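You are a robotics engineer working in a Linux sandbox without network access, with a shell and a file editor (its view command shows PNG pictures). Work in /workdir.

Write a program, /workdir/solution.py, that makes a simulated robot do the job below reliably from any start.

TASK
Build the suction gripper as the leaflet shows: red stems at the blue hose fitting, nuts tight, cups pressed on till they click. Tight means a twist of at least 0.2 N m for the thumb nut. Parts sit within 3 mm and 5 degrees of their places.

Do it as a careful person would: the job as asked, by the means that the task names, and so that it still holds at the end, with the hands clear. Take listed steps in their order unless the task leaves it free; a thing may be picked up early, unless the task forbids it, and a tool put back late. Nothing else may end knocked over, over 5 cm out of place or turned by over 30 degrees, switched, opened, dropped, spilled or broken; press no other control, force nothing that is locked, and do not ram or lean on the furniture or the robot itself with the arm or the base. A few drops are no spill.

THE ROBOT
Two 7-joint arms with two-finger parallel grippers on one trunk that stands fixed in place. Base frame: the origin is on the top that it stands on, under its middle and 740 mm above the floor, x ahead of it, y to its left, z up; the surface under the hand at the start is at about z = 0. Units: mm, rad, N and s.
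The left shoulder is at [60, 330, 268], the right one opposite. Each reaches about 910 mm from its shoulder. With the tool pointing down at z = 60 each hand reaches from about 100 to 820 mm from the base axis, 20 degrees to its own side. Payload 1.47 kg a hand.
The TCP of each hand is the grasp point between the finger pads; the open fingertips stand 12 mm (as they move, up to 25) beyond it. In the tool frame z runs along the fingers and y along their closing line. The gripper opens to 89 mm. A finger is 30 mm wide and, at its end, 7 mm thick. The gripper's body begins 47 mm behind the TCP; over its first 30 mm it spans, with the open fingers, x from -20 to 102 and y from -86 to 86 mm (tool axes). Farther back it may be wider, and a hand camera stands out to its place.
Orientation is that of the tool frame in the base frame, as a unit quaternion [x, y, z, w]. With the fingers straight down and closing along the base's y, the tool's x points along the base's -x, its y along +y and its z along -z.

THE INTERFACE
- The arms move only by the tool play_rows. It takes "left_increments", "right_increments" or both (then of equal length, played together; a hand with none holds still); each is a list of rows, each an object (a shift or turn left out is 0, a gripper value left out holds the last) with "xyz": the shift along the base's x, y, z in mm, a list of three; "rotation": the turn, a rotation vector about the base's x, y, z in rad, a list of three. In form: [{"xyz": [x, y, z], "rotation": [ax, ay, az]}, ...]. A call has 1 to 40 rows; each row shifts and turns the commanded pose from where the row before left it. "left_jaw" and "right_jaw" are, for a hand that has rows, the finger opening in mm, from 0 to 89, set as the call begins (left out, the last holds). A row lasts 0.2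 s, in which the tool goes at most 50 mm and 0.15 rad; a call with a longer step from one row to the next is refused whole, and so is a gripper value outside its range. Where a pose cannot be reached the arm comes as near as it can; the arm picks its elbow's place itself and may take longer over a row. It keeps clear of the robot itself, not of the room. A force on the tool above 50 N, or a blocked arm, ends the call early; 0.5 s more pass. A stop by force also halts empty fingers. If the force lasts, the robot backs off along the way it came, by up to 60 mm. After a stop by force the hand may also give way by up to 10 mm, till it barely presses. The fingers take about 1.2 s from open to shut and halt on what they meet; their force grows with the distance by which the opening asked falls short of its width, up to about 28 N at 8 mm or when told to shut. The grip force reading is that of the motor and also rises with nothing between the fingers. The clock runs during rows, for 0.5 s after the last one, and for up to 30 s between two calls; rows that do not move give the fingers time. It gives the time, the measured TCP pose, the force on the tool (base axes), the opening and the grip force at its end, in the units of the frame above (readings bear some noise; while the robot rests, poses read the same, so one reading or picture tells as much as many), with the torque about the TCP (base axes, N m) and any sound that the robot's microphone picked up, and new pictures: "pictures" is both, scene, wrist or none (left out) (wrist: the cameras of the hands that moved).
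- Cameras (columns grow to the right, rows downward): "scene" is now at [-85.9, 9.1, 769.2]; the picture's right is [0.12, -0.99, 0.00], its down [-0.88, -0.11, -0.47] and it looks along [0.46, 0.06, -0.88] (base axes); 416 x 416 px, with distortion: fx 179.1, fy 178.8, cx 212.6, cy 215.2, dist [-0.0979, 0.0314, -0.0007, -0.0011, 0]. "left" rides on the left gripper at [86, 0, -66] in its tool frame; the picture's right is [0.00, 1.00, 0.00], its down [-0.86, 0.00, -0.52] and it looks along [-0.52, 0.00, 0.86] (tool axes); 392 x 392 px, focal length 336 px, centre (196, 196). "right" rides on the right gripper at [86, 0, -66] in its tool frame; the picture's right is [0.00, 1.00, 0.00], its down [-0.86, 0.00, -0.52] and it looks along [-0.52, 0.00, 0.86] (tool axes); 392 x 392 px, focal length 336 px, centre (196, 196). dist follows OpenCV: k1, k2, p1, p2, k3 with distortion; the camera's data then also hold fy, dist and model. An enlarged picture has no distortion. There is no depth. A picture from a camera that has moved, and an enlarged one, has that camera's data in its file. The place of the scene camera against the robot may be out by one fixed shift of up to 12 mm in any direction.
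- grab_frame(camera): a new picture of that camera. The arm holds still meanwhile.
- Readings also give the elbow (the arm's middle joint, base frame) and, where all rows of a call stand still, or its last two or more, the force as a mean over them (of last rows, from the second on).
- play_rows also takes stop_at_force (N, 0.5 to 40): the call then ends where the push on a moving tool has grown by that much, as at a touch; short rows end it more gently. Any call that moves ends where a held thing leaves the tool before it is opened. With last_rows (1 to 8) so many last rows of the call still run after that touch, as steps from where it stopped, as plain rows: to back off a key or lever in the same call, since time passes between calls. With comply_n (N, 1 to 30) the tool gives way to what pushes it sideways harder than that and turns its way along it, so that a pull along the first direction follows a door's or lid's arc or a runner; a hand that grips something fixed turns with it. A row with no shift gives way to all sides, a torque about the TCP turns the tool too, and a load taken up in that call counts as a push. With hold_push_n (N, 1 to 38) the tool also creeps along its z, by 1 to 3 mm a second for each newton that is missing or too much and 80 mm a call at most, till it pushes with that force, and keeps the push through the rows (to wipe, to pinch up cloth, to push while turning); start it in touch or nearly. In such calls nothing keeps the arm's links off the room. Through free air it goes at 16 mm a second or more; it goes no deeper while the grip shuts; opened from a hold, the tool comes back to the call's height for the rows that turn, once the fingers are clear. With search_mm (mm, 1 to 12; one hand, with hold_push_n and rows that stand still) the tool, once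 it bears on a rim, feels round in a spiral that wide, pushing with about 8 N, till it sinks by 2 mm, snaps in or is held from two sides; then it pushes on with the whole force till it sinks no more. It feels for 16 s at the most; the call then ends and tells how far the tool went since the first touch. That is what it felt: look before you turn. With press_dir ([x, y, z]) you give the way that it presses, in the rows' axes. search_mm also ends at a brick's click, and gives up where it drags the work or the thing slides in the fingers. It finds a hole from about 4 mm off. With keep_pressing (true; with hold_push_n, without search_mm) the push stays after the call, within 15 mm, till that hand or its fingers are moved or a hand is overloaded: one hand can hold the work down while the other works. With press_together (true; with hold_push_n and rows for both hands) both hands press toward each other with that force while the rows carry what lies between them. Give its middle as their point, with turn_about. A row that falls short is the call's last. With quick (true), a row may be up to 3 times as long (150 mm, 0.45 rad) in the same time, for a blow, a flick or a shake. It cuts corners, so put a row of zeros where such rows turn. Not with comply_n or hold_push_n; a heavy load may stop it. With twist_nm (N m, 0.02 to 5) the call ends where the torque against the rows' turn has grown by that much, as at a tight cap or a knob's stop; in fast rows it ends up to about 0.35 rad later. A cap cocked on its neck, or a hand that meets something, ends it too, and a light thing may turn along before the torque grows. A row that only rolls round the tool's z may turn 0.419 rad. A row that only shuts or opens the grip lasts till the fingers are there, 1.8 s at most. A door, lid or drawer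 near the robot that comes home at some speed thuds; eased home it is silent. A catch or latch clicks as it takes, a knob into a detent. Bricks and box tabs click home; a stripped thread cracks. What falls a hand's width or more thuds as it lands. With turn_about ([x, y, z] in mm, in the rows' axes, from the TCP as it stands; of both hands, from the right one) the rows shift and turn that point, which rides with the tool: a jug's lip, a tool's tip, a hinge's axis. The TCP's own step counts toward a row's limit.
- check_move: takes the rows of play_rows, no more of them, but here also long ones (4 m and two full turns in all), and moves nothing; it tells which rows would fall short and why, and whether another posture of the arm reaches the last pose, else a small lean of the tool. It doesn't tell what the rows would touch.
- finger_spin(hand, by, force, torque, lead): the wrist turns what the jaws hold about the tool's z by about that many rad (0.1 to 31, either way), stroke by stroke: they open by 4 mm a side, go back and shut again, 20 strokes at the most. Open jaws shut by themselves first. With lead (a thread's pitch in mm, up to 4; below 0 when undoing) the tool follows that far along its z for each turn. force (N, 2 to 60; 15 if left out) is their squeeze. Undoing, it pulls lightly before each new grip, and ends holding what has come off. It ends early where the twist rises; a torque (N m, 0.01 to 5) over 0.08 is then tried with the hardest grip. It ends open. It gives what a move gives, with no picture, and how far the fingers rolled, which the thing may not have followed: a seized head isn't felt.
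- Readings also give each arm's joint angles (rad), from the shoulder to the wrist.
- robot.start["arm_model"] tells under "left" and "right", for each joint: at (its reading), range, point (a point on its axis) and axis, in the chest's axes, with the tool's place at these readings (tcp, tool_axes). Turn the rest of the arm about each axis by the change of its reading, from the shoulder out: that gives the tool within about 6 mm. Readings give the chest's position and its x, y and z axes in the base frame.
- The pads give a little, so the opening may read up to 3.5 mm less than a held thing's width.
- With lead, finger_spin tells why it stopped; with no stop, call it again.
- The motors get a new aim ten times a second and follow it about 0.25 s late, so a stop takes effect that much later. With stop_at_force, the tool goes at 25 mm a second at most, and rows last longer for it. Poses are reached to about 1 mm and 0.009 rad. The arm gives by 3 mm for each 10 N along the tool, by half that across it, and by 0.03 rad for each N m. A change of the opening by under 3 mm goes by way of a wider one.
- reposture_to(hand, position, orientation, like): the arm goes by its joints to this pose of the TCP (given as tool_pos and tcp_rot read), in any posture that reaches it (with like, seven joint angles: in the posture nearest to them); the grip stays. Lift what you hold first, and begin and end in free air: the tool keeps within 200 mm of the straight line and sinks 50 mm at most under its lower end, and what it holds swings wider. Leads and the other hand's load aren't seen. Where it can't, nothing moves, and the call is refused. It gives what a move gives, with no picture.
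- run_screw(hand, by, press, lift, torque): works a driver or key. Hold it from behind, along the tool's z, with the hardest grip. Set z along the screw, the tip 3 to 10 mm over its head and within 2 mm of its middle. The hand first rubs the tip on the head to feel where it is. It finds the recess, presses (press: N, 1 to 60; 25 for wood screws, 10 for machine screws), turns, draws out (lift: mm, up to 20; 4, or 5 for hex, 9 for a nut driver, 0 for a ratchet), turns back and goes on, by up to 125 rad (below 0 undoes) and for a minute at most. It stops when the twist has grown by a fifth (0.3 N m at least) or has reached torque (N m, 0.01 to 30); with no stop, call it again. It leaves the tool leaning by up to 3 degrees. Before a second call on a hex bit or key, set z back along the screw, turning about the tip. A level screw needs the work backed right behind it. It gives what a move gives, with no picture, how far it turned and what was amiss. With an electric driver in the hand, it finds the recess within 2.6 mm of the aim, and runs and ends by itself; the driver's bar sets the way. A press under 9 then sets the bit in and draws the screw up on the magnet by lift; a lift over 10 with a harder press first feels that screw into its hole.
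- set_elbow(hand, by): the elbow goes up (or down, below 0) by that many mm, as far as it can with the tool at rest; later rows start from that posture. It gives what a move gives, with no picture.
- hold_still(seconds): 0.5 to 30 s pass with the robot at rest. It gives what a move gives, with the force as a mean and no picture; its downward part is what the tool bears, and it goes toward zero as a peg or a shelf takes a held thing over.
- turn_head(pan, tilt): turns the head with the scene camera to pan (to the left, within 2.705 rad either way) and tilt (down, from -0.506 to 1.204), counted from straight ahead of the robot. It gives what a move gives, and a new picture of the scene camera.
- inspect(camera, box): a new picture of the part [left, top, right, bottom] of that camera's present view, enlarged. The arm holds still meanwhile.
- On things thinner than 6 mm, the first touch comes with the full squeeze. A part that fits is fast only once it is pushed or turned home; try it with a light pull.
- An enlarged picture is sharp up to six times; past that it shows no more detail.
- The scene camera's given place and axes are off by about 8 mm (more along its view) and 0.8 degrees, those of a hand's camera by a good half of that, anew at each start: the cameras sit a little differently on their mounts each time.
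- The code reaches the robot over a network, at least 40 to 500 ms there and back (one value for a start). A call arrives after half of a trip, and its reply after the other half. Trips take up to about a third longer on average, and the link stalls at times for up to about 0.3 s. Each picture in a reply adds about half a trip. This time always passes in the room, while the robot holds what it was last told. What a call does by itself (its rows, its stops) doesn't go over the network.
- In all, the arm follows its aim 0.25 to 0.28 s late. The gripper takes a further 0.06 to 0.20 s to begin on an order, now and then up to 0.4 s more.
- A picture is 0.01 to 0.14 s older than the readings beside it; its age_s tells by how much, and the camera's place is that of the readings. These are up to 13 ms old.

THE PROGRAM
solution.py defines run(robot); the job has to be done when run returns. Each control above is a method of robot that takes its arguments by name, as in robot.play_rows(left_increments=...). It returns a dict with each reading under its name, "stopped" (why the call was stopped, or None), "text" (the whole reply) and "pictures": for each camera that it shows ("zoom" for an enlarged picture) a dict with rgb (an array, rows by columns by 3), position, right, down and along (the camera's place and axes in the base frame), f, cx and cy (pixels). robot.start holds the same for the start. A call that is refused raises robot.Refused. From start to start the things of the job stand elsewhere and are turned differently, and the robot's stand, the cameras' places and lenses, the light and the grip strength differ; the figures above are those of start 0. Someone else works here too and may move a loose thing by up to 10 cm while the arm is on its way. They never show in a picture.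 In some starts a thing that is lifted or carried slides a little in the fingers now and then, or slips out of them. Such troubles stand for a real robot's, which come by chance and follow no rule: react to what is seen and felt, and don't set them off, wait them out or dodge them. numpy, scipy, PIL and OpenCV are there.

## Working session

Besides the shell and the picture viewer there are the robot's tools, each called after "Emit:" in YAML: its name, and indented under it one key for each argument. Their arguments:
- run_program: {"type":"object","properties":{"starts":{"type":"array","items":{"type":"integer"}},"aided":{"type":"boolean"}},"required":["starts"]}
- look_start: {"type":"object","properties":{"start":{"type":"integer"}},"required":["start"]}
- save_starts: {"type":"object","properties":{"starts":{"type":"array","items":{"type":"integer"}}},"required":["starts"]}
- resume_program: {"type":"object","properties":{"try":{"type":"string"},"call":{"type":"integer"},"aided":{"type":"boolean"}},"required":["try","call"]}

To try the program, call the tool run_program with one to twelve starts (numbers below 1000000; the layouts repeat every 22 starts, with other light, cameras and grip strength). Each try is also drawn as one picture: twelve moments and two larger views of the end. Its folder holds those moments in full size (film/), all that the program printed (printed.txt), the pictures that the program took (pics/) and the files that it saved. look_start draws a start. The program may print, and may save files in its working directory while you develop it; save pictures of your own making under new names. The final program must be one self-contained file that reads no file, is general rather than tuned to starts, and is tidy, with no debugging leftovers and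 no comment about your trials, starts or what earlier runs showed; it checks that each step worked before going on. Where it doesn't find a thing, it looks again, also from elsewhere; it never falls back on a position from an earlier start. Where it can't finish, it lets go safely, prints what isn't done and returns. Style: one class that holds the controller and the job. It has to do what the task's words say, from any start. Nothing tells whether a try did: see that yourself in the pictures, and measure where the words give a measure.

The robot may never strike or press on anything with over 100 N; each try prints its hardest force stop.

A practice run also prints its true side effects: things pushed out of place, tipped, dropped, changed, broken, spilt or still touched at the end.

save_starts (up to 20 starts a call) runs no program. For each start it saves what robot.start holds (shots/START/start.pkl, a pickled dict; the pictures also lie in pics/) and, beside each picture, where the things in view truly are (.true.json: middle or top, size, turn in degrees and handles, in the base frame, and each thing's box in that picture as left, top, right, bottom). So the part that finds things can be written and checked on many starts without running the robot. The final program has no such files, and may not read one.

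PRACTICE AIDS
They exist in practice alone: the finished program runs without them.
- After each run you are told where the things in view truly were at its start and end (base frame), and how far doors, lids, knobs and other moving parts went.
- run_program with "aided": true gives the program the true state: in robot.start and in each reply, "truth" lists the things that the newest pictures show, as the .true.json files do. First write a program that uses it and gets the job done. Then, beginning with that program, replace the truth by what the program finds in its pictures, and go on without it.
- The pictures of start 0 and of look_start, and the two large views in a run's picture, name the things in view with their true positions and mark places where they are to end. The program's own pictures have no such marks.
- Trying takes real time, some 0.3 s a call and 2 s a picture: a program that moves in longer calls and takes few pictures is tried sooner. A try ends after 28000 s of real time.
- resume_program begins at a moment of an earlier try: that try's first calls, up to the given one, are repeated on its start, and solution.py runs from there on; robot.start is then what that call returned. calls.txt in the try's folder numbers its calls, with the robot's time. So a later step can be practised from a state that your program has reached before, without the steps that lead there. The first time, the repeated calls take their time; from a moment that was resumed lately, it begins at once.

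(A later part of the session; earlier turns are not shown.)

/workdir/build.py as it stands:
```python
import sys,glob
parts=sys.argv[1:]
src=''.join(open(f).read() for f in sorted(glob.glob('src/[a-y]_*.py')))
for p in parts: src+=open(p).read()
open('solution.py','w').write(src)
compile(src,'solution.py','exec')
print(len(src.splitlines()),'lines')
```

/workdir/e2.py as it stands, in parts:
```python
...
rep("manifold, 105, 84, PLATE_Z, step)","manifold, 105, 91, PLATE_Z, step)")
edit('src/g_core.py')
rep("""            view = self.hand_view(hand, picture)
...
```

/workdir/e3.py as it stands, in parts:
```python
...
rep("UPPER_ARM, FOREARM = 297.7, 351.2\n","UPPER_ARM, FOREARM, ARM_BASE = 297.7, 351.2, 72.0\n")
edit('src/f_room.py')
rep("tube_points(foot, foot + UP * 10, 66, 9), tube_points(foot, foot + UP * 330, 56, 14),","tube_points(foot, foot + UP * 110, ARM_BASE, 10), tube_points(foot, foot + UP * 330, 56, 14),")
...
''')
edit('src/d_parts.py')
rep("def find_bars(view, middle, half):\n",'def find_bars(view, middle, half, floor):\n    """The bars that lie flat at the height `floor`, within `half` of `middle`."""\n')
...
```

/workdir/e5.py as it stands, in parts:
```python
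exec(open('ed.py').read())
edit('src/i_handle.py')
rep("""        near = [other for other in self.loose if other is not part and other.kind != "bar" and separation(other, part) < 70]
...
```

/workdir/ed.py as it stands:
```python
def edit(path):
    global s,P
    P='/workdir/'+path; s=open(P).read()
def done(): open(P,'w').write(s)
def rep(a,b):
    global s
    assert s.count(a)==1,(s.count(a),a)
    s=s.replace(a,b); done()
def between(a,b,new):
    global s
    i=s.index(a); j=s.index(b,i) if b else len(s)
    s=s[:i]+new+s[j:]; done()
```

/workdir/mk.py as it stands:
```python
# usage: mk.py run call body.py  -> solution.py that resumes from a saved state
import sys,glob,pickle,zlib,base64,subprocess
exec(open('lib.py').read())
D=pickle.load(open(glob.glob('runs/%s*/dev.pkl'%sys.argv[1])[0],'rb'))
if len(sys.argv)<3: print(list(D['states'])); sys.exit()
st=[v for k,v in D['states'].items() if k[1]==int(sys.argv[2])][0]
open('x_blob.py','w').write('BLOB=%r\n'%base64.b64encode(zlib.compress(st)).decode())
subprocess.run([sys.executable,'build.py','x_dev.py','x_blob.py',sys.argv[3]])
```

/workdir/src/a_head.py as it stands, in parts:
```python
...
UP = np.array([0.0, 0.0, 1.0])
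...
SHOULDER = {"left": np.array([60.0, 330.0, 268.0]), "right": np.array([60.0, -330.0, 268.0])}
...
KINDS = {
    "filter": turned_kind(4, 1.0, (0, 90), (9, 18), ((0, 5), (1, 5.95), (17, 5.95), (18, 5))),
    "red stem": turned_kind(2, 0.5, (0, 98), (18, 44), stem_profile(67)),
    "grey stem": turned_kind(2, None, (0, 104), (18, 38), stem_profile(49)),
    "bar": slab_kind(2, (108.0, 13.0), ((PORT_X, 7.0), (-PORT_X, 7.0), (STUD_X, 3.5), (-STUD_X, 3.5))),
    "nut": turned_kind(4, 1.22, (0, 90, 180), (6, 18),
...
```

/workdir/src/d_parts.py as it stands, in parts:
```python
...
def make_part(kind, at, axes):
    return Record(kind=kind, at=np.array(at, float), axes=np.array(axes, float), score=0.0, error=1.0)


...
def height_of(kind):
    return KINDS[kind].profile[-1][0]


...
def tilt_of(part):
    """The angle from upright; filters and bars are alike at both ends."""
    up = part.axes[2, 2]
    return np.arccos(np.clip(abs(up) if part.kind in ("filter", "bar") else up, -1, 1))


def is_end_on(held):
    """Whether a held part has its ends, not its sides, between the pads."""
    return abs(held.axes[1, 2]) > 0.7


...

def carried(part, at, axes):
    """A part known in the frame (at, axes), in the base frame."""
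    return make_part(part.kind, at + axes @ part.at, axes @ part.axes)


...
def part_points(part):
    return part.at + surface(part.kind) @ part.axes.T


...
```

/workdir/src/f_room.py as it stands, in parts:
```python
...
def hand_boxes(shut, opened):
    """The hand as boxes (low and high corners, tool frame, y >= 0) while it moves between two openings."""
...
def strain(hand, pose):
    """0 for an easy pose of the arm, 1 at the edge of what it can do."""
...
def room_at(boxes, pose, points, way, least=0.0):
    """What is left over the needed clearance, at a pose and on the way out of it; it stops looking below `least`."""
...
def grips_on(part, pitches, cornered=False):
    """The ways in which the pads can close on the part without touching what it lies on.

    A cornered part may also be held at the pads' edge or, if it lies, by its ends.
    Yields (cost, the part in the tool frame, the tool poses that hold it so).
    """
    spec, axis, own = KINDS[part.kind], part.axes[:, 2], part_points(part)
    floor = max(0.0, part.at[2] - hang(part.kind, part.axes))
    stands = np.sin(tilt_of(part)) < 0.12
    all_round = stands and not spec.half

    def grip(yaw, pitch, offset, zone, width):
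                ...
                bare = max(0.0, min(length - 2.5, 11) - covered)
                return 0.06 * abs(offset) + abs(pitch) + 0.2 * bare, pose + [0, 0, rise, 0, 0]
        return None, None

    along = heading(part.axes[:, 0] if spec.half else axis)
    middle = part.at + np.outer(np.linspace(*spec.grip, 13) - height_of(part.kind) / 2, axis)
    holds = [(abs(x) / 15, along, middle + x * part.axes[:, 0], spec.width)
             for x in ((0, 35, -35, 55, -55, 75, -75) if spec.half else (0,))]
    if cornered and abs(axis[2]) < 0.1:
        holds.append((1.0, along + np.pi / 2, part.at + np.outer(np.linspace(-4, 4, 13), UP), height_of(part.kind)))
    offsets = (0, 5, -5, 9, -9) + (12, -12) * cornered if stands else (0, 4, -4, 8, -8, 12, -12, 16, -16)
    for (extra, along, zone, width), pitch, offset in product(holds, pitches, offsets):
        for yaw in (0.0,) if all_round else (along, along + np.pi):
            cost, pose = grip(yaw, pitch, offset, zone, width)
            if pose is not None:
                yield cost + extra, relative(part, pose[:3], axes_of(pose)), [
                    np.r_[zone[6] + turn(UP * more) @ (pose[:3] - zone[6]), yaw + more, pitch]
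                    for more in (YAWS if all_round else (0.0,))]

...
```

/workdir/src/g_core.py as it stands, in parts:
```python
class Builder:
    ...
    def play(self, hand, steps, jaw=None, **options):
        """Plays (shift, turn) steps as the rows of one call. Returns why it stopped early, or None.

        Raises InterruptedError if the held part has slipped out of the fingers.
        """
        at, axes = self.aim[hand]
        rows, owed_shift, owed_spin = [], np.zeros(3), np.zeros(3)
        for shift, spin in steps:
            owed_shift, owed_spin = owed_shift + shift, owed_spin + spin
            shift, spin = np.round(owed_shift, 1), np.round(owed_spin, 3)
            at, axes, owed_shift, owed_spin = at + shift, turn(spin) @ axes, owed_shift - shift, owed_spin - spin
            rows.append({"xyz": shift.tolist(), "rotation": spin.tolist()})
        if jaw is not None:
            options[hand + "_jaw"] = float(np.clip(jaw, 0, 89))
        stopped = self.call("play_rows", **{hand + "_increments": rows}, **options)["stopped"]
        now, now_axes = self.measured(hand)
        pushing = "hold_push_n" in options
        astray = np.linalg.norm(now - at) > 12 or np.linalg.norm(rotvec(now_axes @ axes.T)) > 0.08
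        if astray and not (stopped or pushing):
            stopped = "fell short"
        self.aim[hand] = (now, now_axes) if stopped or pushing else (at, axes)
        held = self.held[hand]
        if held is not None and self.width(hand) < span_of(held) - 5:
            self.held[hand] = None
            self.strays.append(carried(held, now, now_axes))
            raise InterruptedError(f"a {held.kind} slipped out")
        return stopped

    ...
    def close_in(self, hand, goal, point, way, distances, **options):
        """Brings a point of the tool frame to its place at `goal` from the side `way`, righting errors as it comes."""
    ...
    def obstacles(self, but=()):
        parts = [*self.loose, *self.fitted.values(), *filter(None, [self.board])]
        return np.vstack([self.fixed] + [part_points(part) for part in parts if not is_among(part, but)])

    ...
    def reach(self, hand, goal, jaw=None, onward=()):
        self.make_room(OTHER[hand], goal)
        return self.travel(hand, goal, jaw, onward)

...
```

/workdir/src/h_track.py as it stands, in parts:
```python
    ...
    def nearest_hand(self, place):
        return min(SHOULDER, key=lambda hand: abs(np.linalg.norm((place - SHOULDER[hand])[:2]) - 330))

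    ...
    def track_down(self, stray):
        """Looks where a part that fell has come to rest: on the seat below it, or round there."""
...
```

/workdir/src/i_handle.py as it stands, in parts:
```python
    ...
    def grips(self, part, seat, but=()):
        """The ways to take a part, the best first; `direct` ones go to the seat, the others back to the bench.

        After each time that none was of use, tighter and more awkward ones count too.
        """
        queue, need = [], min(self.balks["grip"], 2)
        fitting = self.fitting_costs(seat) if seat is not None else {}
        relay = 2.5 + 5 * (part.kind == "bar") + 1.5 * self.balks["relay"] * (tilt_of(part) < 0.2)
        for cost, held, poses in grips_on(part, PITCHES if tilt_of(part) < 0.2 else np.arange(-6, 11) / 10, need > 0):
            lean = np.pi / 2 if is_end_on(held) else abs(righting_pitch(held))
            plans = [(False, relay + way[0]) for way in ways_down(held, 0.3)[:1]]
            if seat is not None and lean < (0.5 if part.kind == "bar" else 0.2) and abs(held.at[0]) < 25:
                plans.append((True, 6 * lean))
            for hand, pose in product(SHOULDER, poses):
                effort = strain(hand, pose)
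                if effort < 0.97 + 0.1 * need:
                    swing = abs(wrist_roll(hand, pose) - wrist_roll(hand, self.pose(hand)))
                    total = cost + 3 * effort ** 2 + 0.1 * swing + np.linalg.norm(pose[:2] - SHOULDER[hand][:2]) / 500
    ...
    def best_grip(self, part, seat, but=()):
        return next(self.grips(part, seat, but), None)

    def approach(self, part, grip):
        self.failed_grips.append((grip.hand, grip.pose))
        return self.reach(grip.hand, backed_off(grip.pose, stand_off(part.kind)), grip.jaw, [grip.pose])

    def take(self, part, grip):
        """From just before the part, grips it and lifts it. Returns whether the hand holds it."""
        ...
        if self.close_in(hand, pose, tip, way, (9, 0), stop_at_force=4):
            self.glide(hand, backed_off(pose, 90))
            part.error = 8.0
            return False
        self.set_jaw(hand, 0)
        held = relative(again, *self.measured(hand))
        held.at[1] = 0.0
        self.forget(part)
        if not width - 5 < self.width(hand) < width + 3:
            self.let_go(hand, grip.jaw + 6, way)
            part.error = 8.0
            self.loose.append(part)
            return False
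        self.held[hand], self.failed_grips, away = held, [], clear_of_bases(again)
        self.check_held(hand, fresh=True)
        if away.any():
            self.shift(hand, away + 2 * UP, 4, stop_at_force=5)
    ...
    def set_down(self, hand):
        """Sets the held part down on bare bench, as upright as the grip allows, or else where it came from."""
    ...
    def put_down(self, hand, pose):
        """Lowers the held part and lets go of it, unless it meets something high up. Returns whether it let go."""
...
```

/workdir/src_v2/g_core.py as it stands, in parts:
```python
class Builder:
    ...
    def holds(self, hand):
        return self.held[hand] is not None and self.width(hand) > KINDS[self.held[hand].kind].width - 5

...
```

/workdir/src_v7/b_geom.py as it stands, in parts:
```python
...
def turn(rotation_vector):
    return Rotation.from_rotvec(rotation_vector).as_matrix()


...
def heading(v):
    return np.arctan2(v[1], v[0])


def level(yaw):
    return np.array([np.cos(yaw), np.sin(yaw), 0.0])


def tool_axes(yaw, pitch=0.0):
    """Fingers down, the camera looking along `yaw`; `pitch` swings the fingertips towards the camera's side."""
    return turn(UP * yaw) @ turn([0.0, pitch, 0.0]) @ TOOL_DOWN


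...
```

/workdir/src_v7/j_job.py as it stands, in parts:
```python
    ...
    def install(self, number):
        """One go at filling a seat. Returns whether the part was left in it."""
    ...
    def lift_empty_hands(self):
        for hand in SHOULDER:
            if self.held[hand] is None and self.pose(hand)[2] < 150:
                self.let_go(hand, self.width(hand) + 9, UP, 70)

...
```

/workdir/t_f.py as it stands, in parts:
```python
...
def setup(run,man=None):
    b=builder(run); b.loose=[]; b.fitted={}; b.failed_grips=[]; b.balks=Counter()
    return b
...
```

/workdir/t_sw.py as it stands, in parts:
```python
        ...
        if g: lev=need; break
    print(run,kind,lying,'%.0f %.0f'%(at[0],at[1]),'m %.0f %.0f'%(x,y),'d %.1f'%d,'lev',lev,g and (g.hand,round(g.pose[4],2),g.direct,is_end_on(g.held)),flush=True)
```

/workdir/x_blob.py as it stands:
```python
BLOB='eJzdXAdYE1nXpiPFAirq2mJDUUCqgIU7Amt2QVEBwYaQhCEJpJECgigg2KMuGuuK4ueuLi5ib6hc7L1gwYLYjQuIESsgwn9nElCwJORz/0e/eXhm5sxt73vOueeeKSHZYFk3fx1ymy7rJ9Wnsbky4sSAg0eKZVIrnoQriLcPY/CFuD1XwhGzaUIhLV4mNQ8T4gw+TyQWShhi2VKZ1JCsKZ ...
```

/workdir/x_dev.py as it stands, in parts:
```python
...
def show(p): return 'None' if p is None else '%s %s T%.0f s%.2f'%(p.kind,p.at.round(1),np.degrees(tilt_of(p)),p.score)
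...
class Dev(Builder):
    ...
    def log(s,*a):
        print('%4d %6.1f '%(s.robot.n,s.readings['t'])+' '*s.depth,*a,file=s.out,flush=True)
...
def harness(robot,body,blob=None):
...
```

Emit:
run_program:
  starts: [21,3110,889,15]
  aided: true

```text
start 21: the program ran to its end; ended at 1557 s after 1010 calls; force stops 0; side effects: none; picture: runs/034_start21/film.png
truly, at the start (base frame, mm): long stem middle [274.0, -214.0, 34.0], turned 86.0 degrees; long stem middle [167.0, -64.0, 34.0], turned 16.0 degrees; short stem middle [391.0, -41.0, 25.0], turned -41.0 degrees; short stem middle [248.0, -152.0, 25.0], turned -158.0 degrees; clamp bar middle [402.0, 376.0, 5.0], turned -90.0 degrees; clamp bar middle [411.0, -238.0, 5.0], turned 88.0 degrees; thumb nut middle [336.0, -61.0, 9.0], turned -137.0 degrees; suction cup middle [382.0, 490.0, 14.0], turned -169.0 degrees; thumb nut middle [298.0, -133.0, 9.0], turned -166.0 degrees; suction cup middle [464.0, 385.0, 13.0], turned 36.0 degrees; thumb nut middle [144.0, -143.0, 9.0], turned 102.0 degrees; suction cup middle [260.0, 255.0, 23.0], turned -87.0 degrees; thumb nut middle [150.0, -216.0, 9.0], turned 8.0 degrees; suction cup middle [449.0, 246.0, 13.0], turned 102.0 degrees; leaflet middle [612.0, 102.0, 133.0], turned -86.0 degrees; parts board middle [229.0, 281.0, 9.0], turned -87.0 degrees
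truly, at the end (base frame, mm): long stem middle [333.0, 125.0, 82.0], turned 116.0 degrees; long stem middle [272.0, 127.0, 82.0], turned 46.0 degrees; short stem middle [272.0, 54.0, 73.0], turned -27.0 degrees; short stem middle [332.0, 54.0, 73.0], turned -128.0 degrees; clamp bar middle [333.0, 90.0, 67.0], turned -90.0 degrees; clamp bar middle [272.0, 90.0, 67.0], turned -90.0 degrees; thumb nut middle [272.0, 184.0, 81.0], turned -37.0 degrees; suction cup middle [332.0, 54.0, 101.0], turned 110.0 degrees; thumb nut middle [332.0, 184.0, 81.0], turned 113.0 degrees; suction cup middle [272.0, 127.0, 119.0], turned -18.0 degrees; thumb nut middle [272.0, -4.0, 81.0], turned -121.0 degrees; suction cup middle [272.0, 54.0, 101.0], turned -56.0 degrees; thumb nut middle [332.0, -4.0, 81.0], turned -34.0 degrees; suction cup middle [333.0, 125.0, 119.0], turned 72.0 degrees; parts board middle [229.0, 281.0, 9.0], turned -87.0 degrees; torch middle [667.0, -350.0, 22.0], turned -104.0 degrees
Trying again: a bar slipped out.
All parts of the suction gripper are fitted.
fitted 18 real 1530

start 3110: the program ran to its end; ended at 1688 s after 1095 calls; force stops 0; side effects: none; picture: runs/034_start3110/film.png
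truly, at the start (base frame, mm): long stem middle [331.0, -165.0, 34.0], turned -58.0 degrees; long stem middle [189.0, 28.0, 34.0], turned 34.0 degrees; short stem middle [270.0, -21.0, 25.0], turned 71.0 degrees; short stem middle [356.0, -266.0, 25.0], turned -120.0 degrees; clamp bar middle [413.0, 419.0, 5.0], turned -107.0 degrees; clamp bar middle [383.0, -16.0, 5.0], turned 87.0 degrees; thumb nut middle [177.0, 102.0, 9.0], turned -131.0 degrees; suction cup middle [322.0, 623.0, 13.0], turned 117.0 degrees; thumb nut middle [120.0, -46.0, 9.0], turned -79.0 degrees; suction cup middle [411.0, 493.0, 13.0], turned 177.0 degrees; thumb nut middle [184.0, -139.0, 9.0], turned 33.0 degrees; suction cup middle [441.0, 425.0, 13.0], turned -146.0 degrees; thumb nut middle [330.0, -59.0, 9.0], turned -112.0 degrees; suction cup middle [412.0, 331.0, 13.0], turned 140.0 degrees; parts board middle [292.0, 475.0, 9.0], turned -90.0 degrees; leaflet middle [632.0, 227.0, 133.0], turned -90.0 degrees
truly, at the end (base frame, mm): long stem middle [332.0, 225.0, 82.0], turned -28.0 degrees; long stem middle [272.0, 227.0, 82.0], turned 33.0 degrees; short stem middle [272.0, 154.0, 73.0], turned 86.0 degrees; short stem middle [332.0, 154.0, 73.0], turned -75.0 degrees; clamp bar middle [332.0, 189.0, 67.0], turned -90.0 degrees; clamp bar middle [272.0, 191.0, 67.0], turned 90.0 degrees; thumb nut middle [272.0, 284.0, 81.0], turned -148.0 degrees; suction cup middle [272.0, 227.0, 119.0], turned 42.0 degrees; thumb nut middle [272.0, 96.0, 81.0], turned -151.0 degrees; suction cup middle [272.0, 154.0, 101.0], turned 133.0 degrees; thumb nut middle [332.0, 96.0, 81.0], turned -58.0 degrees; suction cup middle [332.0, 154.0, 101.0], turned 178.0 degrees; thumb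 nut middle [332.0, 284.0, 81.0], turned -54.0 degrees; suction cup middle [332.0, 225.0, 119.0], turned 110.0 degrees; parts board middle [292.0, 475.0, 9.0], turned -90.0 degrees; torch middle [667.0, -250.0, 22.0], turned -104.0 degrees
All parts of the suction gripper are fitted.
fitted 18 real 1604

start 889: the program ran to its end; ended at 1588 s after 1020 calls; force stops 0; side effects: none; picture: runs/034_start889/film.png
truly, at the start (base frame, mm): dust filter middle [404.0, -172.0, 9.0], turned -82.0 degrees; short stem middle [342.0, -464.0, 25.0], turned 115.0 degrees; dust filter middle [482.0, 159.0, 9.0], turned 125.0 degrees; short stem middle [412.0, -565.0, 25.0], turned -144.0 degrees; clamp bar middle [351.0, 68.0, 5.0], turned -63.0 degrees; clamp bar middle [415.0, -312.0, 5.0], turned 88.0 degrees; suction cup middle [161.0, 114.0, 23.0], turned 160.0 degrees; thumb nut middle [359.0, -391.0, 9.0], turned 101.0 degrees; suction cup middle [295.0, 50.0, 13.0], turned 142.0 degrees; thumb nut middle [261.0, -549.0, 9.0], turned 138.0 degrees; suction cup middle [376.0, 75.0, 14.0], turned 98.0 degrees; thumb nut middle [323.0, -587.0, 9.0], turned 172.0 degrees; suction cup middle [455.0, -57.0, 13.0], turned 63.0 degrees; parts board middle [186.0, 15.0, 9.0], turned -75.0 degrees; leaflet middle [578.0, -328.0, 133.0], turned -84.0 degrees
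truly, at the end (base frame, mm): long stem middle [332.0, -174.0, 82.0], turned 24.0 degrees; long stem middle [272.0, -174.0, 82.0], turned -44.0 degrees; short stem middle [272.0, -246.0, 73.0], turned 159.0 degrees; clamp bar middle [332.0, -211.0, 67.0], turned -90.0 degrees; clamp bar middle [273.0, -210.0, 67.0], turned 90.0 degrees; thumb nut middle [332.0, -116.0, 81.0], turned 125.0 degrees; suction cup middle [332.0, -174.0, 119.0], turned 116.0 degrees; thumb nut middle [272.0, -116.0, 81.0], turned 150.0 degrees; suction cup middle [272.0, -174.0, 119.0], turned 25.0 degrees; thumb nut middle [272.0, -304.0, 81.0], turned 142.0 degrees; suction cup middle [272.0, -246.0, 101.0], turned 27.0 degrees; thumb nut middle [332.0, -304.0, 81.0], turned 112.0 degrees; suction cup middle [332.0, -246.0, 101.0], turned 48.0 degrees; steel parts dish middle [637.0, 240.0, 21.0], turned -90.0 degrees; parts board middle [186.0, 15.0, 9.0], turned -75.0 degrees
All parts of the suction gripper are fitted.
fitted 18 real 1521

start 15: the program ran to its end; ended at 2120 s after 1174 calls; force stops 0; side effects: none; picture: runs/034_start15/film.png
truly, at the start (base frame, mm): long stem middle [364.0, -77.0, 34.0], turned -105.0 degrees; dust filter middle [430.0, 338.0, 9.0], turned -35.0 degrees; long stem middle [444.0, 93.0, 34.0], turned -95.0 degrees; dust filter middle [494.0, 490.0, 9.0], turned 155.0 degrees; short stem middle [254.0, -81.0, 25.0], turned 34.0 degrees; dust filter middle [402.0, 442.0, 9.0], turned 67.0 degrees; short stem middle [333.0, -148.0, 25.0], turned 156.0 degrees; clamp bar middle [337.0, 491.0, 5.0], turned -88.0 degrees; clamp bar middle [428.0, -93.0, 5.0], turned -97.0 degrees; thumb nut middle [304.0, 65.0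, 9.0], turned 178.0 degrees; thumb nut middle [109.0, -103.0, 9.0], turned -113.0 degrees; thumb nut middle [181.0, -174.0, 9.0], turned -64.0 degrees; suction cup middle [343.0, 400.0, 23.0], turned -30.0 degrees; leaflet middle [607.0, 139.0, 133.0], turned -90.0 degrees; steel parts dish middle [637.0, 640.0, 21.0], turned -90.0 degrees
truly, at the end (base frame, mm): long stem middle [332.0, 226.0, 82.0], turned -76.0 degrees; long stem middle [272.0, 226.0, 82.0], turned -80.0 degrees; short stem middle [273.0, 154.0, 73.0], turned 49.0 degrees; short stem middle [333.0, 154.0, 73.0], turned -174.0 degrees; clamp bar middle [333.0, 190.0, 67.0], turned -90.0 degrees; clamp bar middle [272.0, 190.0, 67.0], turned 90.0 degrees; thumb nut middle [272.0, 96.0, 81.0], turned 76.0 degrees; suction cup middle [272.0, 226.0, 119.0], turned 70.0 degrees; thumb nut middle [272.0, 284.0, 81.0], turned 18.0 degrees; suction cup middle [332.0, 226.0, 119.0], turned -54.0 degrees; thumb nut middle [332.0, 284.0, 81.0], turned -160.0 degrees; suction cup middle [273.0, 154.0, 101.0], turned -139.0 degrees; thumb nut middle [332.0, 96.0, 81.0], turned -96.0 degrees; suction cup middle [333.0, 154.0, 101.0], turned -91.0 degrees; parts board middle [189.0, 518.0, 9.0], turned -113.0 degrees
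Trying again: a cup slipped out.
All parts of the suction gripper are fitted.
fitted 18 real 1965
```

```bash
cd /workdir; for r in 21 3110 889 15; do echo "== $r"; grep -n "look_for_board\|need [12]\|SLIPPED\|travel failed\|take -> False\|install -> False" runs/034_start$r/log.txt | cut -c1-170 | head -24; done; for f in sw1.txt sw2.txt; do echo $f; awk '{for(i=1;i<=NF;i++) if($i=="lev") print $(i+1)}' $f | sort | uniq -c; done; grep -h "lev 3" sw1.txt sw2.txt
```

```text
== 21
3:  81   99.5   look_for_board -> (array([229.12, 280.83,   5.  ]), 93, 0.92)
25:  96  120.4   take -> False direct True right pose [208.78 124.93  34.22   3.14   0.  ] jaw 27 cost 1.0 w 27.1
165: 493  672.4   SLIPPED bar [402.6 375.   43.5] T0 s0.00
== 3110
3:  85  104.4   look_for_board -> (array([292.94, 475.29,   5.  ]), 90, 0.98)
28: 118  156.7    travel failed right [-97.76 109.97 100.08   2.77   0.3 ] strain 0.30
29: 118  156.7    travel failed right [-82.41 112.92 101.34   4.86   0.  ] strain 0.12
30: 118  156.7    travel failed right [-84.55  94.33 101.34   1.19   0.  ] strain 0.40
31: 118  156.7    travel failed right [-90.56 101.92 101.34   0.15   0.  ] strain 0.00
32: 118  156.7    travel failed right [-109.61   80.63   94.36    0.67   -0.3 ] strain 0.00
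33: 118  156.7    travel failed right [-88.76 109.11 101.34  -0.64   0.  ] strain 0.00
35: 119  156.7    travel failed right [-75.22 111.12 101.34   4.07   0.  ] strain 0.80
36: 119  156.7    travel failed right [-74.94 100.95 198.83   2.77   0.3 ] strain 0.26
37: 119  156.7    travel failed left [-82.89 112.83 101.34  -1.37   0.  ] strain 0.46
38: 119  156.7    travel failed left [-89.05 108.7  101.34  -0.59   0.  ] strain 0.41
39: 119  156.7    travel failed left [-90.48 101.43 101.34   0.2    0.  ] strain 0.36
40: 119  156.7    travel failed left [-93.25 164.43 188.43  -1.37   0.  ] strain 0.27
41: 119  156.7    travel failed left [-71.32 102.72 101.34  -3.21   0.  ] strain 0.44
42: 119  156.7    travel failed left [-140.17  142.73  125.1    -0.59   -0.3 ] strain 0.11
43: 119  156.7    travel failed left [-122.15  150.11  188.43   -0.85    0.  ] strain 0.11
44: 119  156.7    travel failed left [-84.08  94.17 101.34   1.25   0.  ] strain 0.34
48: 130  176.3   take -> False direct True right pose [482.45  39.3   34.22   1.83   0.  ] jaw 27 cost 1.1 w 26.4
== 889
2:   5    4.3   travel failed left [ 296.95 -266.6   213.     -6.33    0.  ] strain 0.85
5:  86  108.3   look_for_board -> (array([185.94,  14.48,   5.  ]), 105, 0.82)
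== 15
3:  89  133.0   look_for_board -> (array([189.93, 517.52,   5.  ]), 67, 0.88)
24: 101  153.8   travel failed left [176.73 259.76  57.48   4.97   0.6 ] strain 0.66
26: 102  153.8   travel failed left [168.94 255.56  52.77   4.71   0.8 ] strain 0.59
28: 103  153.8   travel failed left [168.94 250.07  47.36   4.71   0.95] strain 0.64
297: 926 1627.8   SLIPPED cup [294.6 440.9 163.1] T0 s0.00
sw1.txt
    132 0
      4 1
      3 2
      5 3
sw2.txt
    150 0
     31 1
      6 2
     32 3
028_start18 filter 0 278 307 m 117 24 d 10.1 lev 3 None
028_start18 filter 0 245 298 m 108 57 d 10.2 lev 3 None
028_start18 filter 0 291 326 m 136 11 d 11.9 lev 3 None
028_start18 filter 0 239 253 m 63 63 d 2.7 lev 3 None
028_start18 filter 0 358 113 m -77 -57 d 9.9 lev 3 None
028_start18 filter 1 126 270 m 80 176 d 8.7 lev 3 None
028_start18 filter 1 230 160 m -30 72 d 2.6 lev 3 None
028_start18 filter 1 319 72 m -117 -17 d 15.6 lev 3 None
028_start18 filter 1 268 74 m -116 34 d 15.6 lev 3 None
028_start18 filter 1 297 73 m -117 5 d 15.6 lev 3 None
028_start18 filter 1 145 343 m 153 157 d 4.3 lev 3 None
028_start18 filter 1 359 118 m -72 -58 d 2.9 lev 3 None
028_start18 filter 1 141 357 m 167 161 d 4.5 lev 3 None
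028_start18 filter 1 334 320 m 130 -32 d 21.0 lev 3 None
028_start18 filter 1 349 306 m 116 -47 d 15.7 lev 3 None
028_start18 filter 1 263 78 m -112 39 d 15.5 lev 3 None
028_start18 filter 1 242 98 m -92 60 d 15.7 lev 3 None
028_start18 filter 1 119 274 m 84 183 d 2.6 lev 3 None
028_start18 filter 1 360 282 m 92 -58 d 16.0 lev 3 None
028_start18 filter 1 341 325 m 135 -39 d 22.8 lev 3 None
028_start18 filter 1 138 280 m 90 164 d 14.2 lev 3 None
028_start18 filter 1 163 313 m 123 139 d 26.4 lev 3 None
028_start18 filter 1 146 337 m 147 156 d 5.1 lev 3 None
028_start18 filter 1 291 349 m 159 11 d 7.8 lev 3 None
028_start18 filter 1 364 570 m 380 -62 d 2.8 lev 3 None
028_start18 filter 1 236 294 m 104 66 d 17.5 lev 3 None
028_start18 filter 1 114 414 m 224 188 d 18.8 lev 3 None
028_start18 filter 1 131 277 m 87 171 d 9.8 lev 3 None
028_start18 filter 1 327 308 m 118 -25 d 15.5 lev 3 None
028_start18 filter 1 284 305 m 115 17 d 15.6 lev 3 None
028_start18 filter 1 288 77 m -113 14 d 15.6 lev 3 None
028_start18 filter 1 329 58 m -132 -27 d 21.9 lev 3 None
028_start18 filter 1 361 289 m 99 -59 d 15.6 lev 3 None
028_start18 filter 1 231 90 m -100 71 d 20.7 lev 3 None
028_start18 filter 1 237 101 m -89 65 d 17.8 lev 3 None
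028_start18 filter 1 325 62 m -128 -23 d 18.8 lev 3 None
028_start18 filter 1 226 148 m -42 76 d 6.9 lev 3 None
```

```bash
cd /workdir && sed -n 1,27p runs/034_start3110/log.txt | cut -c1-170; sed -n 45,75p runs/034_start3110/log.txt | cut -c1-200; python stats.py 034 2>&1 | tail -30
```

```text
  26   27.8  calibrate -> ('right', array([302.01, 189.94,   1.57]))
  69   75.1  calibrate -> ('left', array([301.93, 190.06,   1.57]))
  85  104.4   look_for_board -> (array([292.94, 475.29,   5.  ]), 90, 0.98)
  85  104.4  survey -> leaflet [543.9  225.99  -0.  ] board (array([292.94, 475.29,   5.  ]), 90, 0.98)
        filter [191.3 252.7   9. ] T0 s0.92
        cup [413.1 333.9  13. ] T0 s0.91
        grey stem [269.3 -25.1  24.5] T0 s0.84
        bar [384.2 -21.4   5. ] T0 s0.76
        cup [443.3 430.2  13. ] T0 s0.90
        nut [174.6 100.3   9. ] T0 s0.96
        red stem [187.4  25.2  33.5] T0 s0.74
        cup [320.8 631.4  13. ] T0 s0.90
        cup [411.8 499.3  13. ] T0 s0.89
        bar [414.  423.2   5. ] T0 s0.65
        nut [330.7 -63.8   9. ] T0 s0.97
        red stem [ 332.7 -172.3   33.5] T0 s0.92
        grey stem [ 357.7 -274.2   24.5] T0 s0.84
        nut [ 182.5 -145.9    9. ] T0 s0.98
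        nut [116.8 -50.4   9. ] T0 s0.96
  85  104.4  install 0 filter [272.  226.1  50. ] T0 s0.00 real 125
  92  118.8   examine -> True left filter [193.8 251.9   9. ] T0 s0.95 true-err [-0.2 -0.1  0. ] T0
  92  118.8   in_the_way -> None need 0
 100  129.3    check_held -> at [-2.43 -0.09 24.64] axis [ 0.57  0.   -0.82] true-err [-0.6 -0.4  0. ] T0
 102  132.1   take -> True direct False left pose [190.68 240.29  31.07   4.45   0.6 ] jaw 27 cost 5.0 w 11.7
 102  132.1   set_down left
 108  139.4    check_held -> at [-2.41 -0.16 24.65] axis [ 0.57  0.   -0.82] true-err [-0.6 -0.4 -0.2] T1
 113  147.0   set_down -> filter [482.3  40.1   9. ] T0 s0.00 pitch 0.60
 119  156.7   examine -> False right filter [-81.  103.3   9. ] T0 s0.61 true-err [-564.    63.3    0. ] T0
 125  169.0   examine -> True right filter [482.4  39.3   9. ] T0 s0.92 true-err [-0.6 -0.7  0. ] T0
 125  169.0   in_the_way -> None need 0
 130  176.3   take -> False direct True right pose [482.45  39.3   34.22   1.83   0.  ] jaw 27 cost 1.1 w 26.4
 136  183.1   examine -> True right filter [464.6 116.3   9. ] T0 s0.91 true-err [-0.4 -0.7  0. ] T0
 136  183.1   in_the_way -> None need 0
 143  192.6    check_held -> at [-0.31  0.09 24.85] axis [ 0. -0. -1.] true-err [ 0.1 -0.4  0.2] T0
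 145  195.4   take -> True direct True right pose [464.62 116.25  34.22   2.36   0.  ] jaw 27 cost 1.2 w 12.3
 148  199.2    check_held -> at [-0.38  0.13 24.82] axis [ 0. -0. -1.] true-err [-0.2 -0.1 -0.5] T0
 151  203.1   bring -> True [0.1  0.33 8.88]
 152  204.9      > play_rows {'stop_at_force': 4} | stopped in row 6 (right hand): force | F [0.7, -2.1, 0.6] M [0.0, 0.03, 0.01] w 12.3 z 79.5
 153  206.4      > play_rows {'stop_at_force': 6} | stopped in row 4 (right hand): force | F [-0.4, -1.2, -0.3] M [0.0, -0.04, 0.0] w 12.3 z 79.4
 154  219.7      > play_rows {'hold_push_n': 8, 'search_mm': 3} | the right tool went since the first touch: [-0.3, 0.3, -4.8] stopped in row 4 (right hand): it sank and bears again, or is held from t
 154  219.7   put_in -> True [-0.14  0.18 -0.02]
 158  223.0   confirm -> 0 True true-err [-0.   0.1  0. ] T0
 158  223.0  install -> True
 158  223.0  install 1 filter [332. 226.  50.] T0 s0.00 real 247
 158  223.0   search ('filter', None, None)
 172  251.7   search -> ['filter [163.4 481.    9. ] T0 s0.93']
 179  264.1   examine -> True left filter [163.  480.5   9. ] T0 s0.95 true-err [ 0.  -0.5 -0. ] T0
 179  264.1   in_the_way -> None need 0
 186  275.1    check_held -> at [ 0.9  -0.1  23.47] axis [-0.43  0.   -0.9 ] true-err [-0.  -0.5  0.4] T0
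 188  277.9   take -> True direct False left pose [167.26 487.82  30.97   4.19  -0.45] jaw 27 cost 3.7 w 12.2
 188  277.9   set_down left
 199  294.1    check_held -> at [ 0.77 -0.15 23.38] axis [-0.43  0.   -0.9 ] true-err [0.1 0.4 0.4] T0
 201  298.5      > play_rows {'stop_at_force': 2} | stopped in row 7 (left hand): force | F [0.3, -0.1, 0.3] M [-0.03, -0.02, 0.01] w 12.2 z 30.8
 204  302.3   set_down -> filter [482.5  39.9   9.4] T0 s0.00 pitch -0.45
 212  316.1   examine -> True left filter [114.5 470.3   9. ] T0 s0.94 true-err [0.5 0.3 0. ] T0
 212  316.1   in_the_way -> None need 0
 219  325.4    check_held -> at [ 1.43 -0.07 24.11] axis [-0.44 -0.   -0.9 ] true-err [-0.4 -0.6  0.1] T0
 221  328.2   take -> True direct False left pose [118.76 477.58  30.97   4.19  -0.45] jaw 27 cost 5.7 w 11.7
034_start15 ['1169', '2108.1'] Trying again: a cup slipped out. | All parts of the suction gripper are fitted. | fitted 18 real 1965 
     search_mm@184 #1; search_mm@246 #3; slide@411 #8 [0.  5.7 0. ]; search_mm@647 #11; thud@926 #14; SLIPPED@926 #14; search (@936 #14; search (@1055 #17
034_start21 ['1008', '1552.8'] Trying again: a bar slipped out. | All parts of the suction gripper are fitted. | fitted 18 real 1530 
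     take!@96 #0; search_mm@152 #1; slide@178 #2 [0.  2.3 0. ]; SLIPPED@493 #9; search (@503 #9; slide@537 #9 [0.1 2.  0. ]; slide@644 #11 [-0.   1.8  0. ]; search_mm@719 #12
034_start889 ['1016', '1579.9'] All parts of the suction gripper are fitted. | fitted 18 real 1521 
     examine!@849 #15
034_start3110 ['1090', '1680.1'] All parts of the suction gripper are fitted. | fitted 18 real 1604 
     examine!@119 #0; take!@130 #0; search_mm@154 #0; search (@158 #1; search_mm@768 #11
```

```bash
cd /workdir && python - <<'E'
exec(open('ed.py').read())
edit('src/d_parts.py')
between('def is_end_on','def carried','''def is_askew(held):
    """Whether a held part has its ends or its rims between the pads, not its sides."""
    return abs(held.axes[1, 2]) > 0.35


def span_of(held):
    return np.ptp(part_points(held)[:, 1]) if is_askew(held) else KINDS[held.kind].width


def least_span(held):
    """The narrowest opening that can still hold the part; one that is askew may turn between the pads."""
    width = KINDS[held.kind].width
    return (min(width, height_of(held.kind)) if is_askew(held) else width) - 5


''')
edit('src/g_core.py')
rep('self.width(hand) < span_of(held) - 5','self.width(hand) < least_span(held)')
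edit('src/f_room.py')
rep('''    if cornered and abs(axis[2]) < 0.1:
        holds.append((1.0, along + np.pi / 2, part.at + np.outer(np.linspace(-4, 4, 13), UP), height_of(part.kind)))
''','''    for skew in np.arange(1, 8) * np.pi / 8 if cornered and abs(axis[2]) < 0.1 else ():
        holds.append((3 - 2 * np.sin(skew), along + skew, part.at + np.outer(np.linspace(-4, 4, 13), UP),
                      np.ptp(own @ level(along + skew + np.pi / 2))))
''')
rep("A cornered part may also be held at the pads' edge or, if it lies, by its ends.","A cornered part may also be held at the pads' edge or, if it lies, askew.")
edit('src/i_handle.py')
rep('np.pi / 2 if is_end_on(held)','np.pi / 2 if is_askew(held)')
rep('if not width - 5 < self.width(hand) < width + 3:','if not least_span(held) < self.width(hand) < width + 3:')
E
sed -i 's/is_end_on/is_askew/' t_sw.py
export OMP_NUM_THREADS=1 OPENBLAS_NUM_THREADS=1
cat > t_sw2.py <<'E'
from t_f import *
b=setup('028_start18'); b.taken_from={}; rng=np.random.default_rng(1)
b.fitted={n:b.seats[n] for n in range(3)}; seat=b.seats[3]
L=[l.split() for l in open('sw2.txt') if 'lev 3' in l][int(sys.argv[1])::2]
for l in L:
    ax=turn(UP*rng.uniform(0,6.3))@turn([0,np.pi/2,0]); p=make_part('filter',[float(l[3]),float(l[4]),5.95],ax); b.loose=[p]
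    b.balks=Counter(grip=2); t=time.time(); g=b.best_grip(p,seat)
    print(*l[3:10],g and (g.hand,g.pose,round(g.jaw),g.held.axes[1,2].round(2)),'%.0fs'%(time.time()-t),flush=True)
E
timeout 400 python t_sw2.py 0 > s0.txt & timeout 400 python t_sw2.py 1 > s1.txt; wait; cat s0.txt s1.txt
```

```text
126 270 m 80 176 d 8.7 None 6s
319 72 m -117 -17 d 15.6 ('left', array([320.39,  57.78,  28.13,   1.67,  -0.1 ]), 35, np.float64(-0.92)) 8s
297 73 m -117 5 d 15.6 ('left', array([298.75,  58.82,  28.14,   1.69,  -0.1 ]), 27, np.float64(-0.71)) 10s
359 118 m -72 -58 d 2.9 None 10s
334 320 m 130 -32 d 21.0 None 11s
263 78 m -112 39 d 15.5 None 11s
119 274 m 84 183 d 2.6 None 5s
341 325 m 135 -39 d 22.8 ('left', array([348.63, 337.08,  28.17,   4.15,  -0.1 ]), 33, np.float64(-1.0)) 6s
163 313 m 123 139 d 26.4 ('left', array([165.43, 305.7 ,  30.15,  -1.25,   0.8 ]), 25, np.float64(-1.0)) 5s
291 349 m 159 11 d 7.8 ('left', array([290.69, 350.78,  30.77,   4.89,  -0.4 ]), 33, np.float64(1.0)) 10s
236 294 m 104 66 d 17.5 ('left', array([226.79, 297.45,  28.13,   2.78,  -0.1 ]), 35, np.float64(0.92)) 8s
131 277 m 87 171 d 9.8 None 5s
284 305 m 115 17 d 15.6 None 11s
329 58 m -132 -27 d 21.9 ('right', array([333.24,  41.72,  28.12,  -1.32,   1.  ]), 27, np.float64(-0.0)) 5s
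231 90 m -100 71 d 20.7 ('right', array([223.01,  90.43,  26.72,   6.23,   0.  ]), 35, np.float64(0.92)) 6s
325 62 m -128 -23 d 18.8 ('left', array([326.3 ,  50.07,  26.72,   7.96,   0.  ]), 35, np.float64(0.92)) 7s
230 160 m -30 72 d 2.6 ('left', array([213.24, 158.61,  28.12,  -3.06,   1.  ]), 27, np.float64(0.0)) 6s
268 74 m -116 34 d 15.6 ('left', array([269.39,  59.78,  28.13,   1.67,  -0.1 ]), 27, np.float64(-0.92)) 10s
145 343 m 153 157 d 4.3 None 5s
141 357 m 167 161 d 4.5 None 5s
349 306 m 116 -47 d 15.7 ('left', array([354.45, 319.2 ,  28.14,   4.32,  -0.1 ]), 27, np.float64(-0.71)) 8s
242 98 m -92 60 d 15.7 ('right', array([227.76,  99.17,  28.19,   6.2 ,  -0.1 ]), 32, np.float64(0.38)) 10s
360 282 m 92 -58 d 16.0 ('left', array([374.2 , 283.56,  28.13,   3.25,  -0.1 ]), 35, np.float64(0.92)) 7s
138 280 m 90 164 d 14.2 None 6s
146 337 m 147 156 d 5.1 None 6s
364 570 m 380 -62 d 2.8 ('left', array([380.57, 572.91,  28.12,   0.17,   1.  ]), 27, np.float64(0.0)) 5s
114 414 m 224 188 d 18.8 ('left', array([115.22, 415.31,  30.73,   3.96,  -0.4 ]), 35, np.float64(0.71)) 5s
327 308 m 118 -25 d 15.5 None 11s
288 77 m -113 14 d 15.6 None 11s
361 289 m 99 -59 d 15.6 ('left', array([374.83, 292.6 ,  28.17,   3.4 ,  -0.1 ]), 33, np.float64(1.0)) 6s
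237 101 m -89 65 d 17.8 ('right', array([225.02, 101.64,  26.72,   6.23,   0.  ]), 35, np.float64(0.92)) 7s
226 148 m -42 76 d 6.9 ('right', array([212.25, 152.02,  28.2 ,   2.86,  -0.1 ]), 27, np.float64(0.0)) 5s
```

```bash
cd /workdir && cat > x_k.py <<'E'
def run(robot):
    def grab(b,part,test,hands=SHOULDER):
        if not b.examine(part,b.nearest_hand(part.at)): b.log('GONE'); return None
        b.balks['grip']=1; b.failed_grips=[]
        G=islice((g for g in b.grips(part,None) if test(g) and g.hand in hands),8)
        g=next((g for g in G if b.approach(part,g)),None); b.balks.clear()
        if g is None: b.log('NO GRIP'); return None
        return g.hand if b.take(part,g) else None
    def body(b):
        part=min((p for p in b.loose if p.kind=='filter'),key=lambda p:np.linalg.norm(p.at-[450,250,0]))
        h=grab(b,part,lambda g:-0.6<g.pose[4]<-0.55 and abs(g.held.at[0])<6)
        if h is None:
            part=min((p for p in b.loose if p.kind=='filter'),key=lambda p:np.linalg.norm(p.at-[450,250,0]))
            h=grab(b,part,lambda g:-0.6<g.pose[4]<-0.55 and abs(g.held.at[0])<6)
        global work_left
        old=work_left; work_left=lambda t:0 if t>1 else 30
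        b.set_down(h); work_left=old
        for skew,off in ((0.38,0),(0.71,8),(0.92,12),(1.0,12)):
            part=b.loose[-1] if b.loose[-1].kind=='filter' and tilt_of(b.loose[-1])>1 else [p for p in b.loose if p.kind=='filter' and tilt_of(p)>1][0]
            b.log('TEST',skew,off)
            h=grab(b,part,lambda g:abs(abs(g.held.axes[1,2])-skew)<0.03 and abs(abs(g.held.at[0])-off)<2.5 and (skew<1 or abs(g.pose[4])<0.01))
            if h and skew<1: b.set_down(h)
        held=b.held[h]; bd=b.board; best=None
        for k,side in product((0,1),(1,-1)):
            out=side*bd.axes[:,k]; place=bd.at+out*(KINDS['board'].half[k]+6.9)+bd.axes[:,1-k]*20; place[2]=5.95
            yaw=heading(out)+(0 if held.at[0]>0 else np.pi)
            pose=np.r_[place-tool_axes(yaw,0)@held.at,yaw,0]
            r=room_at(hand_boxes(18,32),pose,b.obstacles(),UP,-2); b.log(k,side,pose,r,strain(h,pose))
            if r>-1.2 and (best is None or strain(h,pose)<best[0]): best=(strain(h,pose),pose)
        pose=best[1]; b.reach(h,pose+[0,0,40,0,0]); b.close_in(h,pose,held.at,UP,(25,16)); b.put_down(h,pose)
        part=b.loose[-1]; part.score=9
        b.log('CORNERED',show(part))
        _min=b.examine
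        def examine(p,*a):
            r=_min(p,*a)
            if p.kind=='filter' and tilt_of(p)>1: p.score=9
            return r
        b.examine=examine
        b.install(0)
    harness(robot,body,BLOB)
E
python mk.py 034_start21 81 x_k.py
```

```text
2191 lines
```

Emit:
resume_program:
  try: "034_start21"
  call: 81
  aided: true

```text
start 21: the program ran to its end; ended at 157 s after 29 calls; force stops 0; side effects: none; picture: runs/035_start21/film.png
truly, at the start (base frame, mm): long stem middle [274.0, -214.0, 34.0], turned 86.0 degrees; long stem middle [167.0, -64.0, 34.0], turned 16.0 degrees; short stem middle [391.0, -41.0, 25.0], turned -41.0 degrees; short stem middle [248.0, -152.0, 25.0], turned -158.0 degrees; clamp bar middle [402.0, 376.0, 5.0], turned -90.0 degrees; clamp bar middle [411.0, -238.0, 5.0], turned 88.0 degrees; thumb nut middle [336.0, -61.0, 9.0], turned -137.0 degrees; suction cup middle [382.0, 490.0, 14.0], turned -169.0 degrees; thumb nut middle [298.0, -133.0, 9.0], turned -166.0 degrees; suction cup middle [464.0, 385.0, 13.0], turned 36.0 degrees; thumb nut middle [144.0, -143.0, 9.0], turned 102.0 degrees; suction cup middle [260.0, 255.0, 23.0], turned -87.0 degrees; thumb nut middle [150.0, -216.0, 9.0], turned 8.0 degrees; suction cup middle [449.0, 246.0, 13.0], turned 102.0 degrees; leaflet middle [612.0, 102.0, 133.0], turned -86.0 degrees; parts board middle [229.0, 281.0, 9.0], turned -87.0 degrees
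truly, at the end (base frame, mm): long stem middle [274.0, -214.0, 34.0], turned 86.0 degrees; long stem middle [167.0, -64.0, 34.0], turned 16.0 degrees; dust filter middle [517.0, -33.0, 6.0], turned 5.0 degrees; short stem middle [391.0, -41.0, 25.0], turned -41.0 degrees; short stem middle [248.0, -152.0, 25.0], turned -158.0 degrees; clamp bar middle [402.0, 376.0, 5.0], turned -90.0 degrees; clamp bar middle [411.0, -238.0, 5.0], turned 88.0 degrees; thumb nut middle [336.0, -61.0, 9.0], turned -137.0 degrees; suction cup middle [382.0, 490.0, 14.0], turned -169.0 degrees; thumb nut middle [298.0, -133.0, 9.0], turned -166.0 degrees; suction cup middle [464.0, 385.0, 13.0], turned 36.0 degrees; thumb nut middle [144.0, -143.0, 9.0], turned 102.0 degrees; suction cup middle [260.0, 255.0, 23.0], turned -87.0 degrees; thumb nut middle [150.0, -216.0, 9.0], turned 8.0 degrees; suction cup middle [449.0, 246.0, 13.0], turned 102.0 degrees; leaflet middle [612.0, 102.0, 133.0], turned -86.0 degrees
^^^^^^^^^^^^^^^^^^^^^^
  File "solution.py", line 2137, in travel
    r=_travel(s,h,goal,*a,**k)
  File "solution.py", line 1279, in travel
    stopped = self.follow(hand, [pose for pose, k in zip(path, legs) if k == leg], jaw)
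  File "solution.py", line 1154, in follow
    stopped = self.play(hand, self.steps_to(hand, poses[first:first + 40]), jaw, **options)
  File "solution.py", line 1145, in play
    raise InterruptedError(f"a {held.kind} slipped out")
InterruptedError: a filter slipped out

fitted 0 real 74
```

```bash
cd /workdir && python - <<'E'
exec(open('ed.py').read())
edit('x_k.py')
rep("""        b.set_down(h); work_left=old
""","""        down(b,h); work_left=old
""")
rep("if h and skew<1: b.set_down(h)","if h and skew<1: down(b,h)")
rep("""    def body(b):
""","""    def down(b,h):
        try: b.set_down(h)
        except InterruptedError:
            b.log('SLIPPED'); b.lift_empty_hands(); b.track_down(b.strays.pop())
    def body(b):
""")
E
python mk.py 034_start21 81 x_k.py
```

```text
2195 lines
```

Emit:
resume_program:
  try: "034_start21"
  call: 81
  aided: true

```text
start 21: the program ran to its end; ended at 465 s after 210 calls; force stops 0; side effects: none; picture: runs/036_start21/film.png
truly, at the start (base frame, mm): long stem middle [274.0, -214.0, 34.0], turned 86.0 degrees; long stem middle [167.0, -64.0, 34.0], turned 16.0 degrees; short stem middle [391.0, -41.0, 25.0], turned -41.0 degrees; short stem middle [248.0, -152.0, 25.0], turned -158.0 degrees; clamp bar middle [402.0, 376.0, 5.0], turned -90.0 degrees; clamp bar middle [411.0, -238.0, 5.0], turned 88.0 degrees; thumb nut middle [336.0, -61.0, 9.0], turned -137.0 degrees; suction cup middle [382.0, 490.0, 14.0], turned -169.0 degrees; thumb nut middle [298.0, -133.0, 9.0], turned -166.0 degrees; suction cup middle [464.0, 385.0, 13.0], turned 36.0 degrees; thumb nut middle [144.0, -143.0, 9.0], turned 102.0 degrees; suction cup middle [260.0, 255.0, 23.0], turned -87.0 degrees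; thumb nut middle [150.0, -216.0, 9.0], turned 8.0 degrees; suction cup middle [449.0, 246.0, 13.0], turned 102.0 degrees; leaflet middle [612.0, 102.0, 133.0], turned -86.0 degrees; parts board middle [229.0, 281.0, 9.0], turned -87.0 degrees
truly, at the end (base frame, mm): dust filter middle [272.0, 126.0, 50.0], turned -73.0 degrees; long stem middle [274.0, -214.0, 34.0], turned 86.0 degrees; long stem middle [167.0, -64.0, 34.0], turned 16.0 degrees; dust filter middle [423.0, 89.0, 6.0], turned 148.0 degrees; short stem middle [391.0, -41.0, 25.0], turned -41.0 degrees; short stem middle [248.0, -152.0, 25.0], turned -158.0 degrees; clamp bar middle [402.0, 376.0, 5.0], turned -90.0 degrees; clamp bar middle [411.0, -238.0, 5.0], turned 88.0 degrees; thumb nut middle [336.0, -61.0, 9.0], turned -137.0 degrees; suction cup middle [382.0, 490.0, 14.0], turned -169.0 degrees; thumb nut middle [298.0, -133.0, 9.0], turned -166.0 degrees; suction cup middle [464.0, 385.0, 13.0], turned 36.0 degrees; thumb nut middle [144.0, -143.0, 9.0], turned 102.0 degrees; suction cup middle [260.0, 255.0, 23.0], turned -87.0 degrees; thumb nut middle [150.0, -216.0, 9.0], turned 8.0 degrees; suction cup middle [449.0, 246.0, 13.0], turned 102.0 degrees
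fitted 1 real 444
```

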